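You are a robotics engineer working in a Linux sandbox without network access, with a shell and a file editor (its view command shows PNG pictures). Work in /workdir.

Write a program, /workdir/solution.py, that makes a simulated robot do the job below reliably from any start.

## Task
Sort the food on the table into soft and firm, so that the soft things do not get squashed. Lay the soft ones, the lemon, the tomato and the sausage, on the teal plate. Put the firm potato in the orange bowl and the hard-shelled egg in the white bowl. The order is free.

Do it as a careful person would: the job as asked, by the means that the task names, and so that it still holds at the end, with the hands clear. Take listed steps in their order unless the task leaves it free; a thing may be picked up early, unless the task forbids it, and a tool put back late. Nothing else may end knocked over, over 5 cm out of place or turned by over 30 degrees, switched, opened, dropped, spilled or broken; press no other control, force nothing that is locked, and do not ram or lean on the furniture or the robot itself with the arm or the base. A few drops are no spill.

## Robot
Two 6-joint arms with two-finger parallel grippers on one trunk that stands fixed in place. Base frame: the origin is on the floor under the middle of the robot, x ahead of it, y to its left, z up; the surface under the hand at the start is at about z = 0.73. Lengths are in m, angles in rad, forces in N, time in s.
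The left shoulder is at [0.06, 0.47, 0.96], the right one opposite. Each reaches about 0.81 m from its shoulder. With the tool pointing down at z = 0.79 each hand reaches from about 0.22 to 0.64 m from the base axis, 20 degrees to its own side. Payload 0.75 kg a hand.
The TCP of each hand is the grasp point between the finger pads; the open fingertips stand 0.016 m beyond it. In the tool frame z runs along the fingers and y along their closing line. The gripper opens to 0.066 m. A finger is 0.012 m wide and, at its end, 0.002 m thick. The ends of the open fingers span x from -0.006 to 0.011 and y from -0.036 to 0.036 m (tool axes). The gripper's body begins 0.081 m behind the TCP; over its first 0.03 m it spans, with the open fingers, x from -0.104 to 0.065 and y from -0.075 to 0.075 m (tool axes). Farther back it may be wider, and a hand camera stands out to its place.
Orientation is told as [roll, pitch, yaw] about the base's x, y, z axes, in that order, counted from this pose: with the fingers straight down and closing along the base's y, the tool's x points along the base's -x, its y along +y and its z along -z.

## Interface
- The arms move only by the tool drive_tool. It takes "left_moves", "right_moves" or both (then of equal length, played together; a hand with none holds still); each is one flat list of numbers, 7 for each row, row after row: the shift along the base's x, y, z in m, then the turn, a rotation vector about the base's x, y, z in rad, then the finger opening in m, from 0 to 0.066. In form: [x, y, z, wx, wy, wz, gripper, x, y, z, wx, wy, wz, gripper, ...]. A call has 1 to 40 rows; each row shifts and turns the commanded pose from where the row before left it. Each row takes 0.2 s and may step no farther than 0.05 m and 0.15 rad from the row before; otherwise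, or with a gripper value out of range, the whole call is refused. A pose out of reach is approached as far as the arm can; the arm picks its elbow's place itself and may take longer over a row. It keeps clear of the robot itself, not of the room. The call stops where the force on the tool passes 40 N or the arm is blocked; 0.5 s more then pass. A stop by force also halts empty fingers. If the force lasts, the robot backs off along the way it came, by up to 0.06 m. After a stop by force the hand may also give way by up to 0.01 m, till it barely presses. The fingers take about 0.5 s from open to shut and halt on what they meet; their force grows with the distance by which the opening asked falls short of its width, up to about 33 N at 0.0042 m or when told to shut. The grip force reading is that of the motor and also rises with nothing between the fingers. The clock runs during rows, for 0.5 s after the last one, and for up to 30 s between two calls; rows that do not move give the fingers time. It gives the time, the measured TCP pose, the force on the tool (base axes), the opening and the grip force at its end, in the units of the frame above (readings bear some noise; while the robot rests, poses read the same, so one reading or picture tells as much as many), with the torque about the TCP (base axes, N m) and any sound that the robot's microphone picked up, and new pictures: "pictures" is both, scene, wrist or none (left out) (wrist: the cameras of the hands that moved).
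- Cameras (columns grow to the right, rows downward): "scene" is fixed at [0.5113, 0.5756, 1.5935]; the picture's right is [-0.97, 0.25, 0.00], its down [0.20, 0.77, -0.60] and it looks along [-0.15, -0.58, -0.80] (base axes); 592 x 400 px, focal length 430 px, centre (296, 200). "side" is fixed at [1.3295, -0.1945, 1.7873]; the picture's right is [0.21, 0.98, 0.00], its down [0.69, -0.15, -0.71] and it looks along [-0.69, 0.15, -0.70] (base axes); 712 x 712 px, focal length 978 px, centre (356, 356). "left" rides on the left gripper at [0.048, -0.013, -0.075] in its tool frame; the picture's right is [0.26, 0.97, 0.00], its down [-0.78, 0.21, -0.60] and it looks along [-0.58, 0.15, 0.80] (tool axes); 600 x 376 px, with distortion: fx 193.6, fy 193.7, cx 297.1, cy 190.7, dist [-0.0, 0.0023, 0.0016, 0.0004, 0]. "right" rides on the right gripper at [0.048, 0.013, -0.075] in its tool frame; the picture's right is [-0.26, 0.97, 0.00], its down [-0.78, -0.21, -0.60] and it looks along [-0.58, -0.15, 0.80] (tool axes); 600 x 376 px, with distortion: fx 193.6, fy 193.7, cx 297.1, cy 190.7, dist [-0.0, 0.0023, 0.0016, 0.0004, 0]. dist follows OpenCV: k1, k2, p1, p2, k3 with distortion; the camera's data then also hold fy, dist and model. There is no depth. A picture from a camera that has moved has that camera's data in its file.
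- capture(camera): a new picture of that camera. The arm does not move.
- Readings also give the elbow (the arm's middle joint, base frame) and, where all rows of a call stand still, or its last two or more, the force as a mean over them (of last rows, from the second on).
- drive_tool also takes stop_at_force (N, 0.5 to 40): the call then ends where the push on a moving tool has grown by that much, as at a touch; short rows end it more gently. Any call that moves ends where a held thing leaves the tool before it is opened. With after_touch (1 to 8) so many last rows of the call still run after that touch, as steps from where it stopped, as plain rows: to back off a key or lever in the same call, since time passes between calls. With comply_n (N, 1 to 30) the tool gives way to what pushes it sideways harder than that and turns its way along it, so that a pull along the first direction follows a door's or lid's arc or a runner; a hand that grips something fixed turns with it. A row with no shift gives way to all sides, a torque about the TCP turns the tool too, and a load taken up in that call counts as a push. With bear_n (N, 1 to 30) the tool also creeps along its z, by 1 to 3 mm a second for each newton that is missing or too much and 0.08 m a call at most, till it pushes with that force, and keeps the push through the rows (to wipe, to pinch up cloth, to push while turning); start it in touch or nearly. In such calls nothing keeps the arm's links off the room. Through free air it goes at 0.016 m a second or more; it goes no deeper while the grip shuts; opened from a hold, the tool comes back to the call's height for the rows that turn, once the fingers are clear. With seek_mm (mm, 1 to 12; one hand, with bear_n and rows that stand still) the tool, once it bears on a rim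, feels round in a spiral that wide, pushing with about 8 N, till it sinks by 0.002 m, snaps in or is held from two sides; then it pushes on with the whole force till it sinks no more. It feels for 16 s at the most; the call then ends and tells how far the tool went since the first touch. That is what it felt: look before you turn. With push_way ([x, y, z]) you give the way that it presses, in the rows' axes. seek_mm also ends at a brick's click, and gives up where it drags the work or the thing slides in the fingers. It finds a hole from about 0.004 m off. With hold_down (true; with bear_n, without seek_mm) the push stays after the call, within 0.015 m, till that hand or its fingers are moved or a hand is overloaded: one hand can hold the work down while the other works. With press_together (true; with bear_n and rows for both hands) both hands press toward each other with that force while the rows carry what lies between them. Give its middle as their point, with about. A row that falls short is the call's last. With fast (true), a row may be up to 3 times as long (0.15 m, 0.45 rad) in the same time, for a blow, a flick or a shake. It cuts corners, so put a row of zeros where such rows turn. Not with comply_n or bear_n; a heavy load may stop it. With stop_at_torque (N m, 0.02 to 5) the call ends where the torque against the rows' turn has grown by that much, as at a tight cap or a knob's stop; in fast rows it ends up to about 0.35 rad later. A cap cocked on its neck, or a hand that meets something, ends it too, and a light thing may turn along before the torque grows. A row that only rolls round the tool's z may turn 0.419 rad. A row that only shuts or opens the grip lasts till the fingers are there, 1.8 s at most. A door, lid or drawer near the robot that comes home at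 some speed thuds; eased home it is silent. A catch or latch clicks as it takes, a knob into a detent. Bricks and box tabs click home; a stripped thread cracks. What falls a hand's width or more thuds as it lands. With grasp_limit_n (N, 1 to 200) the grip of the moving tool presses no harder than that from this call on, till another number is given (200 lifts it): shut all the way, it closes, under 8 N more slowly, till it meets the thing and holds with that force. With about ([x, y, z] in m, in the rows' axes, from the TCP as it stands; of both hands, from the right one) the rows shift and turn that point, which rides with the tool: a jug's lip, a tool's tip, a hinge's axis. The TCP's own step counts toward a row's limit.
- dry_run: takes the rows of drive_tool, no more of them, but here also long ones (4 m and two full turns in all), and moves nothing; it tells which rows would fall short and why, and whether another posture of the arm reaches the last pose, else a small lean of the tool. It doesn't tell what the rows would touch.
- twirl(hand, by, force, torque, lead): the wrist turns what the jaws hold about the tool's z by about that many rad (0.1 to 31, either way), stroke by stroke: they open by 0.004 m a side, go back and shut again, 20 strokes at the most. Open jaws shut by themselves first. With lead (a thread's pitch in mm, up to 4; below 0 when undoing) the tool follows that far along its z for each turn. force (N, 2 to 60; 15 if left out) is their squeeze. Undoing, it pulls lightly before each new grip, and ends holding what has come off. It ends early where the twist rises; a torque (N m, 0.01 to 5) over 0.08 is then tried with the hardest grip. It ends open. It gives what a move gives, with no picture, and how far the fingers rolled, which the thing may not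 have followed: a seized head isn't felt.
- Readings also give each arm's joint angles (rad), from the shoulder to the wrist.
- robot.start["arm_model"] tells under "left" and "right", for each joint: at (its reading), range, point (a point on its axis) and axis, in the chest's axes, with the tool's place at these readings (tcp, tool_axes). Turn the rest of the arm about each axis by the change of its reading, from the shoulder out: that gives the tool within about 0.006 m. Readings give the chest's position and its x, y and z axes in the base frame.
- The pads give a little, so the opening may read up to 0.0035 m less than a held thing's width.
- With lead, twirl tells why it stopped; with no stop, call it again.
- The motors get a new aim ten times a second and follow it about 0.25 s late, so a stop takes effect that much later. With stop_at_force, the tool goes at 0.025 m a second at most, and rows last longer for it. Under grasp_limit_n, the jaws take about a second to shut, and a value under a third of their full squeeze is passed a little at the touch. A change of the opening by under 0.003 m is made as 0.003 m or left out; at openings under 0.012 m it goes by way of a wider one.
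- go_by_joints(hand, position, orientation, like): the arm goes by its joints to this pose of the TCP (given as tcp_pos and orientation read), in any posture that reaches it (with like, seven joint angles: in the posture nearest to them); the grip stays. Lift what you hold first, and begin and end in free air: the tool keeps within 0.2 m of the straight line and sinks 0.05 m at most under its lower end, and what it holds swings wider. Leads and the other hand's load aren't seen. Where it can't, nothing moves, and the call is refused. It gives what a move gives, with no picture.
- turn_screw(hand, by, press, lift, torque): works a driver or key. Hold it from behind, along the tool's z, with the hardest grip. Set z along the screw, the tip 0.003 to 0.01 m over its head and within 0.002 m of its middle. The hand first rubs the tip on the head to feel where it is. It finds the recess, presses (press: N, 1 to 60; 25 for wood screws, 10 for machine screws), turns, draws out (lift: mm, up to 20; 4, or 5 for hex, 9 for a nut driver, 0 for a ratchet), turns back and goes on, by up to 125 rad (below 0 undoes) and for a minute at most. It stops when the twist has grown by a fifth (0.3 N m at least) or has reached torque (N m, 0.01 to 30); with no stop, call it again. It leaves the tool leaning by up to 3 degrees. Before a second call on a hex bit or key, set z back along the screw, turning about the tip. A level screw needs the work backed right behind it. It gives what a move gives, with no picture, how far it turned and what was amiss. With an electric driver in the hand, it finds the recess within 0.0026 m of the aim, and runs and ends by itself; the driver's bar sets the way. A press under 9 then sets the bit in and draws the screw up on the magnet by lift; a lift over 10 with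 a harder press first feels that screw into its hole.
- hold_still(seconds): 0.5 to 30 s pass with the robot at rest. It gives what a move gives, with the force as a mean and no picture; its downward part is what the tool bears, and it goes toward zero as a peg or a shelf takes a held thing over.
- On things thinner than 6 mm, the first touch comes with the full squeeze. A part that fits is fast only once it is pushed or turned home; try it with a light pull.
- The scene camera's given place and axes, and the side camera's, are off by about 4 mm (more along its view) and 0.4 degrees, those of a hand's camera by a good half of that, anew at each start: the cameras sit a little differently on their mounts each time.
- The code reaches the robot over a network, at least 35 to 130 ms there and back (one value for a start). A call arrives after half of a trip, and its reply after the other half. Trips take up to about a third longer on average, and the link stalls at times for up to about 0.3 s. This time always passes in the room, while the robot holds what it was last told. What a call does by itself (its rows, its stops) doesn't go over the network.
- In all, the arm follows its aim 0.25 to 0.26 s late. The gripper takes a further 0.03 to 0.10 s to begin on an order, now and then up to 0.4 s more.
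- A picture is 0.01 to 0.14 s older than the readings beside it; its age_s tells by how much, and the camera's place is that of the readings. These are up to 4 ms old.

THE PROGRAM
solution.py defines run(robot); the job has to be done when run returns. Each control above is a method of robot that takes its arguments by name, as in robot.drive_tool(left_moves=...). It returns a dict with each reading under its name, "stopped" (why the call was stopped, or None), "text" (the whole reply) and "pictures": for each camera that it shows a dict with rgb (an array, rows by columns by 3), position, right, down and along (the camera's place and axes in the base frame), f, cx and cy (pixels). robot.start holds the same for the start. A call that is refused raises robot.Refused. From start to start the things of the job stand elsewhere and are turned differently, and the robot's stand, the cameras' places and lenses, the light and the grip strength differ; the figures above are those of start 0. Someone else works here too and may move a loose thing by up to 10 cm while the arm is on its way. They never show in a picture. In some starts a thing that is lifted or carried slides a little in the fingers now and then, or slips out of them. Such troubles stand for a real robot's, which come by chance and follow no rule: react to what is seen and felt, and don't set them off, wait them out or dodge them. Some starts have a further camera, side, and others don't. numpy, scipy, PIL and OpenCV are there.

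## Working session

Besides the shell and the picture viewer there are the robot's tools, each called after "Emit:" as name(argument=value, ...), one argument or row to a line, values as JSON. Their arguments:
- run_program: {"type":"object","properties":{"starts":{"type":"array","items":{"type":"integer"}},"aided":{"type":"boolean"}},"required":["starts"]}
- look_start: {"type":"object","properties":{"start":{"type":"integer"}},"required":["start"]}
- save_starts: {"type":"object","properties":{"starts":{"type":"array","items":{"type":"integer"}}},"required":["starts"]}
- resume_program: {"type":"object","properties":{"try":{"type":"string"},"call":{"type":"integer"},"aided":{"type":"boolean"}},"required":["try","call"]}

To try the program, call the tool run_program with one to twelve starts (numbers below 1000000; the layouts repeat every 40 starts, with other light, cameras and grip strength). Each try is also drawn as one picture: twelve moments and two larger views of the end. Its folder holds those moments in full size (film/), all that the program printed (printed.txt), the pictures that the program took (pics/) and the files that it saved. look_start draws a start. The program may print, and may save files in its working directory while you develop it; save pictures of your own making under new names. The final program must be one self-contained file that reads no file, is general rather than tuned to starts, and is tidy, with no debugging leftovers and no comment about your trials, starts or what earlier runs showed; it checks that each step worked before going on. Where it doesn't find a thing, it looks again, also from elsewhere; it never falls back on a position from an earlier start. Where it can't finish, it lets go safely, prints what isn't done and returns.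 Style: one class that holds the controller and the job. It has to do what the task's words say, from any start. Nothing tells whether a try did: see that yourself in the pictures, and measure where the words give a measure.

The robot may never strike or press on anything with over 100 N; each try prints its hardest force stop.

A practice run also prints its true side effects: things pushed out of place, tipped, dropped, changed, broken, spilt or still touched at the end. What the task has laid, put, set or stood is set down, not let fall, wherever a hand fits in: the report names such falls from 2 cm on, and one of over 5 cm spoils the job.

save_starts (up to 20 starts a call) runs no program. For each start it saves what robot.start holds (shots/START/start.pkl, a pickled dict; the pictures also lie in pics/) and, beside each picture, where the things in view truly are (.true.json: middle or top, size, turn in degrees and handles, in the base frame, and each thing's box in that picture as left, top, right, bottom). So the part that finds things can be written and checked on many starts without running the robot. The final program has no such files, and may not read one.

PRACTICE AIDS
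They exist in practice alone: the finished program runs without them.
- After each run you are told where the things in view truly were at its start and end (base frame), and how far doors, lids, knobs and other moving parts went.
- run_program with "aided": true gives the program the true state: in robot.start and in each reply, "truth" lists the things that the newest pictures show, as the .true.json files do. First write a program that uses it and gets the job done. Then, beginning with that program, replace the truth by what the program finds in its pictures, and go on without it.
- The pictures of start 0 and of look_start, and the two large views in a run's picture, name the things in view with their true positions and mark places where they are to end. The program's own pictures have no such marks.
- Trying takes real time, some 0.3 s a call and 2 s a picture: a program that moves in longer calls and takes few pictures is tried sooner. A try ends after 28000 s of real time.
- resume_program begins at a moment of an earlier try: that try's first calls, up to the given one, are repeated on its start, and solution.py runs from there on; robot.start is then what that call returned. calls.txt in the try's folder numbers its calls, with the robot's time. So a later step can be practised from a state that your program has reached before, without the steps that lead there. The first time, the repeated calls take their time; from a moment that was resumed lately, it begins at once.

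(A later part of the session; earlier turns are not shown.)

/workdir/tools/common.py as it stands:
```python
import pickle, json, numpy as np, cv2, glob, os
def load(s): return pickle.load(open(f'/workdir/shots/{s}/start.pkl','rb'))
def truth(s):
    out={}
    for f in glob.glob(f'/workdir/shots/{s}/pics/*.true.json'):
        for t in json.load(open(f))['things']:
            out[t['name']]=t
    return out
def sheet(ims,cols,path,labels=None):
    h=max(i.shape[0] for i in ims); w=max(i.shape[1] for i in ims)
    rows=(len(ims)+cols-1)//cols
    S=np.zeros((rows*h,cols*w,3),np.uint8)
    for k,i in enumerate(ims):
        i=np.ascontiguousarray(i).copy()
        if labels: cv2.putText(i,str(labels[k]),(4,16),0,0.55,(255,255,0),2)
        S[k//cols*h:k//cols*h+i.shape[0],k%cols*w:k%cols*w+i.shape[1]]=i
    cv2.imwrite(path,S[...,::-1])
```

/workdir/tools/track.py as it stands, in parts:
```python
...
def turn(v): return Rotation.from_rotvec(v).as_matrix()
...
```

View /workdir/view/a.png

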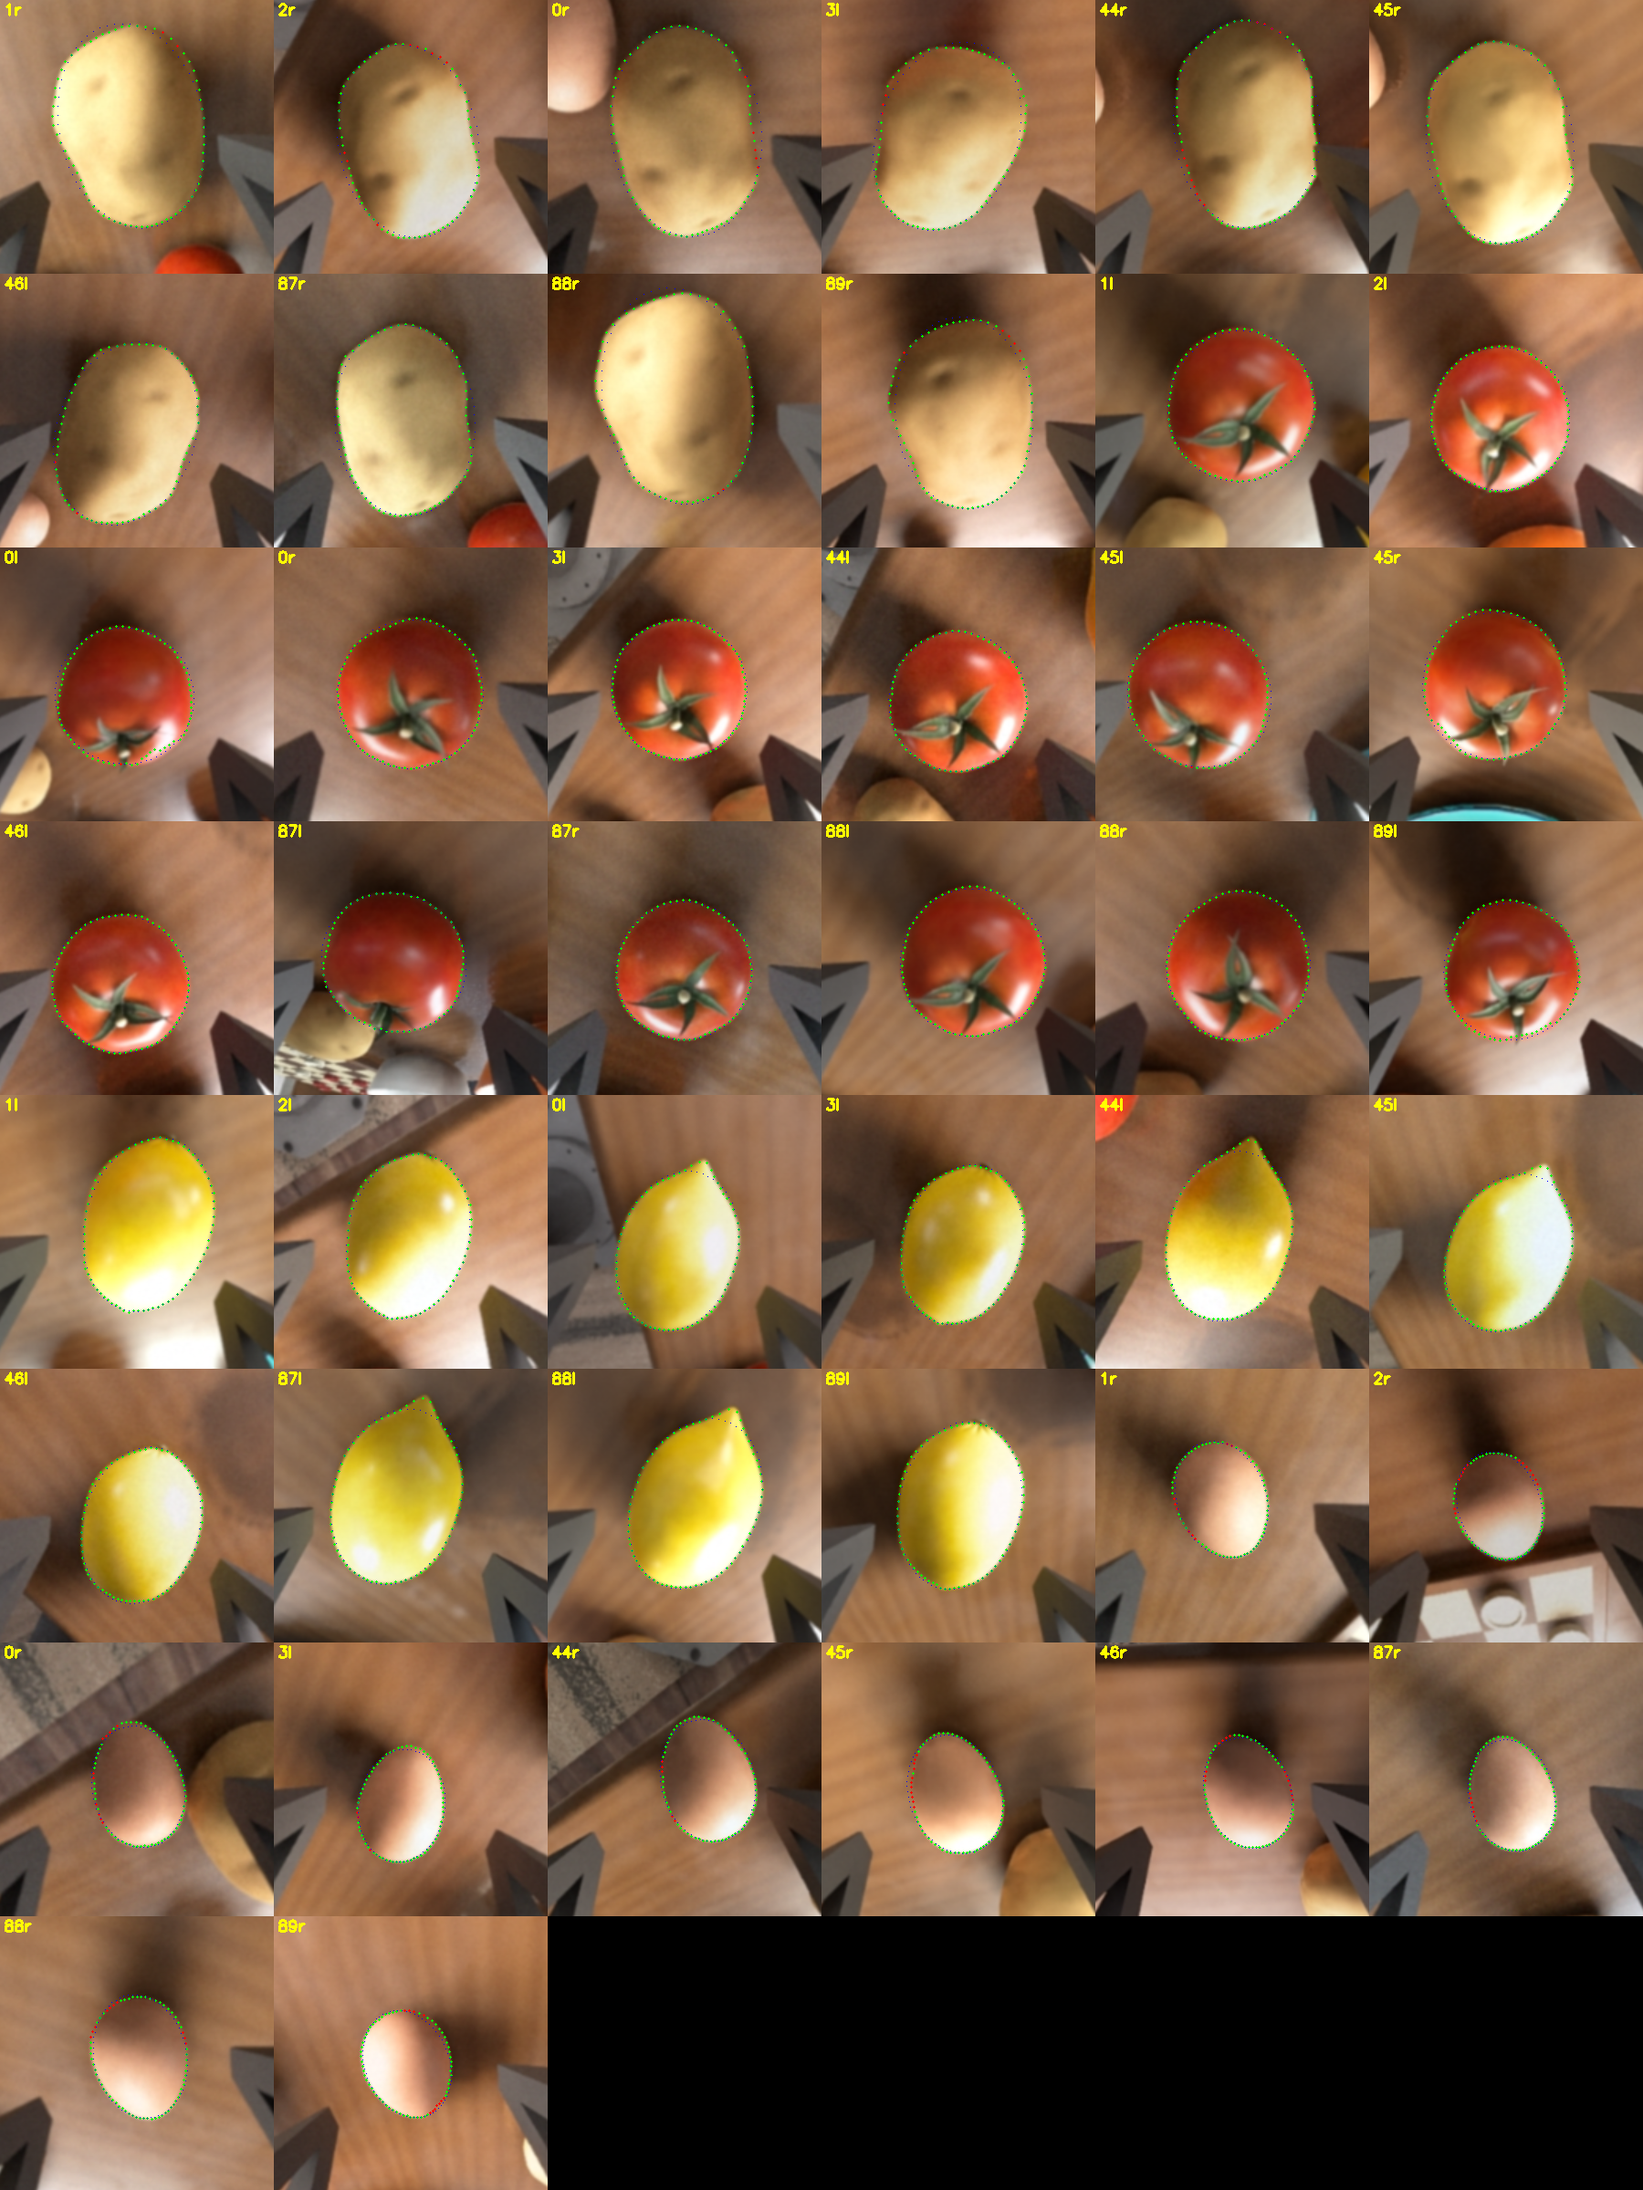

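```bash
cd /workdir; cat > /tmp/t2.py <<'E'
import sys; sys.path.insert(0,'/workdir/tools')
from track import *
np.set_printoptions(precision=1,suppress=True,linewidth=200)
keep=pickle.load(open('/tmp/keep.pkl','rb'))
im=np.full((500,1000,3),255,np.uint8)
for k,name in enumerate(('potato','tomato')):
    for n,s,h,p,seen,y0 in keep:
        if n!=name: continue
        for eye,axes,f,m,e,w in seen[:1]:
            ray=np.c_[(e-m)/f,np.ones(len(e))]@axes; ray/=np.linalg.norm(ray,axis=1)[:,None]
            c=p[:3].copy(); c[2]-=.003
            q=eye+ray*((c[2]-eye[2])/ray[:,2])[:,None]-c if 0 else eye+ray*((c-eye)@ray.T)[:,None]-c
            q=(q@turn([0,0,p[3] if n!='tomato' else y0]))[:,:2]
            cv2.polylines(im,[(q*5000+[250+500*k,250]).astype(np.int32)],True,tuple(int(x) for x in np.random.randint(0,200,3)))
            H=cv2.convexHull(q.astype(np.float32))[:,0]
            ws=[np.ptp(H@[-np.sin(a),np.cos(a)])*1000 for a in np.radians(np.arange(-20,21,5) if k==0 else np.arange(0,180,20))]
            def chord(P,x):
                A,B=P,np.roll(P,1,0); i=(A[:,0]-x)*(B[:,0]-x)<0; y=A[i,1]+(B[i,1]-A[i,1])*(x-A[i,0])/(B[i,0]-A[i,0]); return np.ptp(y)*1000
            print(n,s,np.array(ws),np.array([chord(q,x) for x in(-.015,-.008,0,.008,.015)]))
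    for y in(-33,33): cv2.line(im,(500*k,250+y*5),(500*k+500,250+y*5),(0,0,255))
cv2.imwrite('view/a.png',im)
E
python3 /tmp/t2.py; python3 /tmp/t1.py 'plate,orange bowl,white bowl' 4 | cut -c1-110; cp view/a.png view/b.png; python3 /tmp/t1.py potato,tomato 6 >/dev/null; python3 /tmp/t2.py >/dev/null; python3 -c "
import cv2;a=cv2.imread('view/b.png');cv2.imwrite('view/b.png',cv2.resize(a,None,fx=.7,fy=.7,interpolation=cv2.INTER_AREA))"
```

```text
potato 1 [72.9 71.6 69.9 68.5 67.  66.1 65.9 67.8 70.2] [60.9 63.1 65.1 66.1 65.9]
potato 2 [71.8 69.5 67.9 66.1 64.3 63.1 64.2 66.4 68.4] [60.9 61.8 62.8 63.3 62.1]
potato 0 [72.8 70.5 67.6 65.4 63.6 62.7 64.6 66.5 68.2] [60.7 61.  62.1 62.5 62. ]
potato 3 [71.4 69.8 68.3 67.1 66.  65.9 66.  68.4 70.7] [59.2 61.8 64.1 65.5 65.7]
potato 44 [72.5 70.2 68.1 66.4 65.  64.5 65.  66.8 68.6] [60.6 61.9 63.3 64.6 62.8]
potato 45 [72.1 69.8 67.8 66.1 64.3 63.8 64.5 66.3 68.3] [60.1 61.6 62.5 63.8 62.7]
potato 46 [70.5 68.7 66.9 65.2 64.2 63.5 65.3 67.6 69.7] [61.1 61.8 63.4 63.1 62. ]
potato 87 [71.2 69.5 67.6 66.  64.6 63.5 64.5 66.5 68.7] [61.1 62.4 63.1 63.5 62.1]
potato 88 [72.9 70.9 68.8 66.9 65.3 64.4 63.5 64.4 66.4] [59.  60.7 63.  64.  63.5]
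potato 89 [72.5 70.9 69.3 67.9 67.  65.9 65.3 67.  69.6] [58.6 61.8 64.1 65.7 65.9]
tomato 1 [63.2 64.2 64.4 64.7 65.5 64.8 63.3 62.6 63.3] [56.4 61.9 63.1 61.1 55.9]
tomato 2 [64.5 63.7 63.7 64.5 64.7 64.3 64.4 63.2 64.2] [56.3 61.6 64.4 62.2 55.7]
tomato 0 [63.  63.8 63.5 60.9 58.3 56.  56.9 59.  61.2] [51.5 59.3 62.5 61.4 55.9]
tomato 0 [63.9 63.9 63.  63.8 65.1 65.1 64.5 65.3 64.9] [56.4 62.2 63.9 62.5 56.6]
tomato 3 [64.3 65.5 65.2 64.6 64.5 63.7 62.6 62.9 63.3] [56.4 61.9 64.2 62.2 57.3]
tomato 44 [63.6 64.7 65.1 65.  65.5 64.8 63.4 63.1 63.4] [56.6 62.  63.4 61.5 56.5]
tomato 45 [57.5 57.3 56.3 56.6 60.9 63.4 62.9 61.3 59.8] [49.  55.6 57.1 56.  50.4]
tomato 45 [63.1 64.2 64.2 61.4 55.4 55.4 57.1 59.5 61.5] [53.9 61.  62.8 60.7 54.3]
tomato 46 [63.3 63.9 63.8 64.7 65.6 64.7 64.1 63.9 63.9] [55.5 61.3 63.2 61.8 56.8]
tomato 87 [61.8 56.8 50.  44.4 45.2 50.5 57.5 62.2 63.7] [41.9 54.  59.7 58.4 48.4]
tomato 87 [62.7 63.7 64.7 66.  65.9 65.1 63.8 63.3 63.2] [55.9 60.6 62.3 61.5 56.7]
tomato 88 [63.6 64.9 65.2 64.9 65.1 63.5 61.4 62.2 63.2] [55.6 61.1 63.3 62.1 57.1]
tomato 88 [64.3 65.  65.1 63.4 63.8 63.7 64.3 64.5 64.3] [58.5 63.4 64.1 61.5 56.2]
tomato 89 [63.7 64.3 62.6 62.6 64.2 63.9 64.8 64.6 64.6] [53.2 61.5 63.4 62.3 57.7]
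plate 1 l dc [26.  -7.7  2.8] dyaw 0.1 skew [ -4.1 -10.   -1.9] res 0.45 tilt 16
plate 2 l dc [ 0.4  0.5 -0.5] dyaw -0.6 skew [ 0.4 -1.1 -0.1] res 0.07 tilt 3
plate 0 l dc [ 4.3 -0.5  2.9] dyaw -6.1 skew [-1.5 -0.1  0.4] res 0.07 tilt 26
plate 3 l dc [ 3.1 -0.8  0.5] dyaw 0.2 skew [ 0.2 -0.8  0.1] res 0.05 tilt 19
plate 44 l dc [ 3.8 -1.1  0.3] dyaw 7.8 skew [ 0.3 -0.8 -0.8] res 0.12 tilt 10
plate 45 l dc [  2.9 -11.6   3.6] dyaw -6.5 skew [ 3.8  1.6 -1.3] res 0.04 tilt 31
plate 46 l dc [ 0.7 -2.5 -0. ] dyaw 1.0 skew [-0.7  0.7 -0. ] res 0.08 tilt 0
plate 87 l dc [31.8 -3.4  4.5] dyaw -4.6 skew [-5.  -9.  -3.3] res 0.44 tilt 20
plate 88 l dc [-17.4  -7.5   0.7] dyaw 2.4 skew [ 9.6  9.4 -1.5] res 0.1 tilt 24
plate 89 l dc [ 37.1 -39.5  23.1] dyaw -9.9 skew [ 14.7 -11.1  -2.3] res 0.15 tilt 38
orange bowl 1 r dc [ 40.5  39.8 -19.9] dyaw 4.5 skew [-1.5  4.1  0.7] res 0.38 tilt 41
orange bowl 2 l dc [ 0.4  1.3 -2.3] dyaw 2.0 skew [-0.5 -0.5  1. ] res 0.14 tilt 24
orange bowl 0 r dc [ 4.5 -0.7  0.9] dyaw -3.8 skew [ 1.5 -1.1 -0.6] res 0.12 tilt 24
orange bowl 3 l dc [ 1.1 -0.3  0.5] dyaw -1.6 skew [-0.7 -0.1  0. ] res 0.1 tilt 33
orange bowl 44 r dc [-0.5  7.   1.2] dyaw -0.4 skew [-1.2  1.8  0.4] res 0.28 tilt 14
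orange bowl 45 r dc [12.3 -3.4 -4.1] dyaw 20.5 skew [ 1.3 11.7 -0.4] res 0.27 tilt 30
orange bowl 46 l dc [-0.3 -1.7  2.6] dyaw 3.5 skew [-2.   0.9  0.9] res 0.09 tilt 32
orange bowl 87 r dc [-1.7  2.6 -2. ] dyaw -6.3 skew [ 0.9 -0.5  0.7] res 0.2 tilt 29
orange bowl 88 r dc [18.2 17.9 -4.5] dyaw -10.0 skew [-2.8  9.6  1.5] res 0.32 tilt 41
orange bowl 89 r dc [-15.2 -10.6  -1.1] dyaw 15.9 skew [-2.6 18.4  0.8] res 0.26 tilt 32
white bowl 1 r dc [-2.3 -0.   0.5] dyaw -2.6 skew [ 1.   0.6 -0.2] res 0.13 tilt 1
white bowl 2 r dc [ 0.4 -0.8 -1. ] dyaw -10.7 skew [-1.4 -0.6  0.3] res 0.14 tilt 19
white bowl 0 r dc [ 0.1  1.6 -0.3] dyaw -2.8 skew [0.3 0.3 0.2] res 0.35 tilt 0
white bowl 3 r dc [-6.4 -3.5 -1.8] dyaw -23.2 skew [-7.3 17.9  0.4] res 0.36 tilt 28
white bowl 44 r dc [-0.4  5.2 -0.1] dyaw 1.8 skew [-1.5  2.1 -0. ] res 0.27 tilt 0
white bowl 45 r dc [ 0.5 -0.1  0.4] dyaw 0.4 skew [-0.3 -1.  -0. ] res 0.2 tilt 0
white bowl 46 r dc [-3.2  3.7  1.3] dyaw 5.2 skew [-3.3  1.7  0.6] res 0.12 tilt 29
white bowl 87 r dc [-1.8  1.7  0.1] dyaw -0.7 skew [-1.6 -0.8 -0. ] res 0.12 tilt 10
white bowl 88 r dc [-0.6 -2.2  0.8] dyaw 0.0 skew [0.2 1.6 0. ] res 0.07 tilt 28
white bowl 89 r dc [-0.3  1.9 -2.1] dyaw -1.1 skew [-0.9  0.1  0.7] res 0.1 tilt 34
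```

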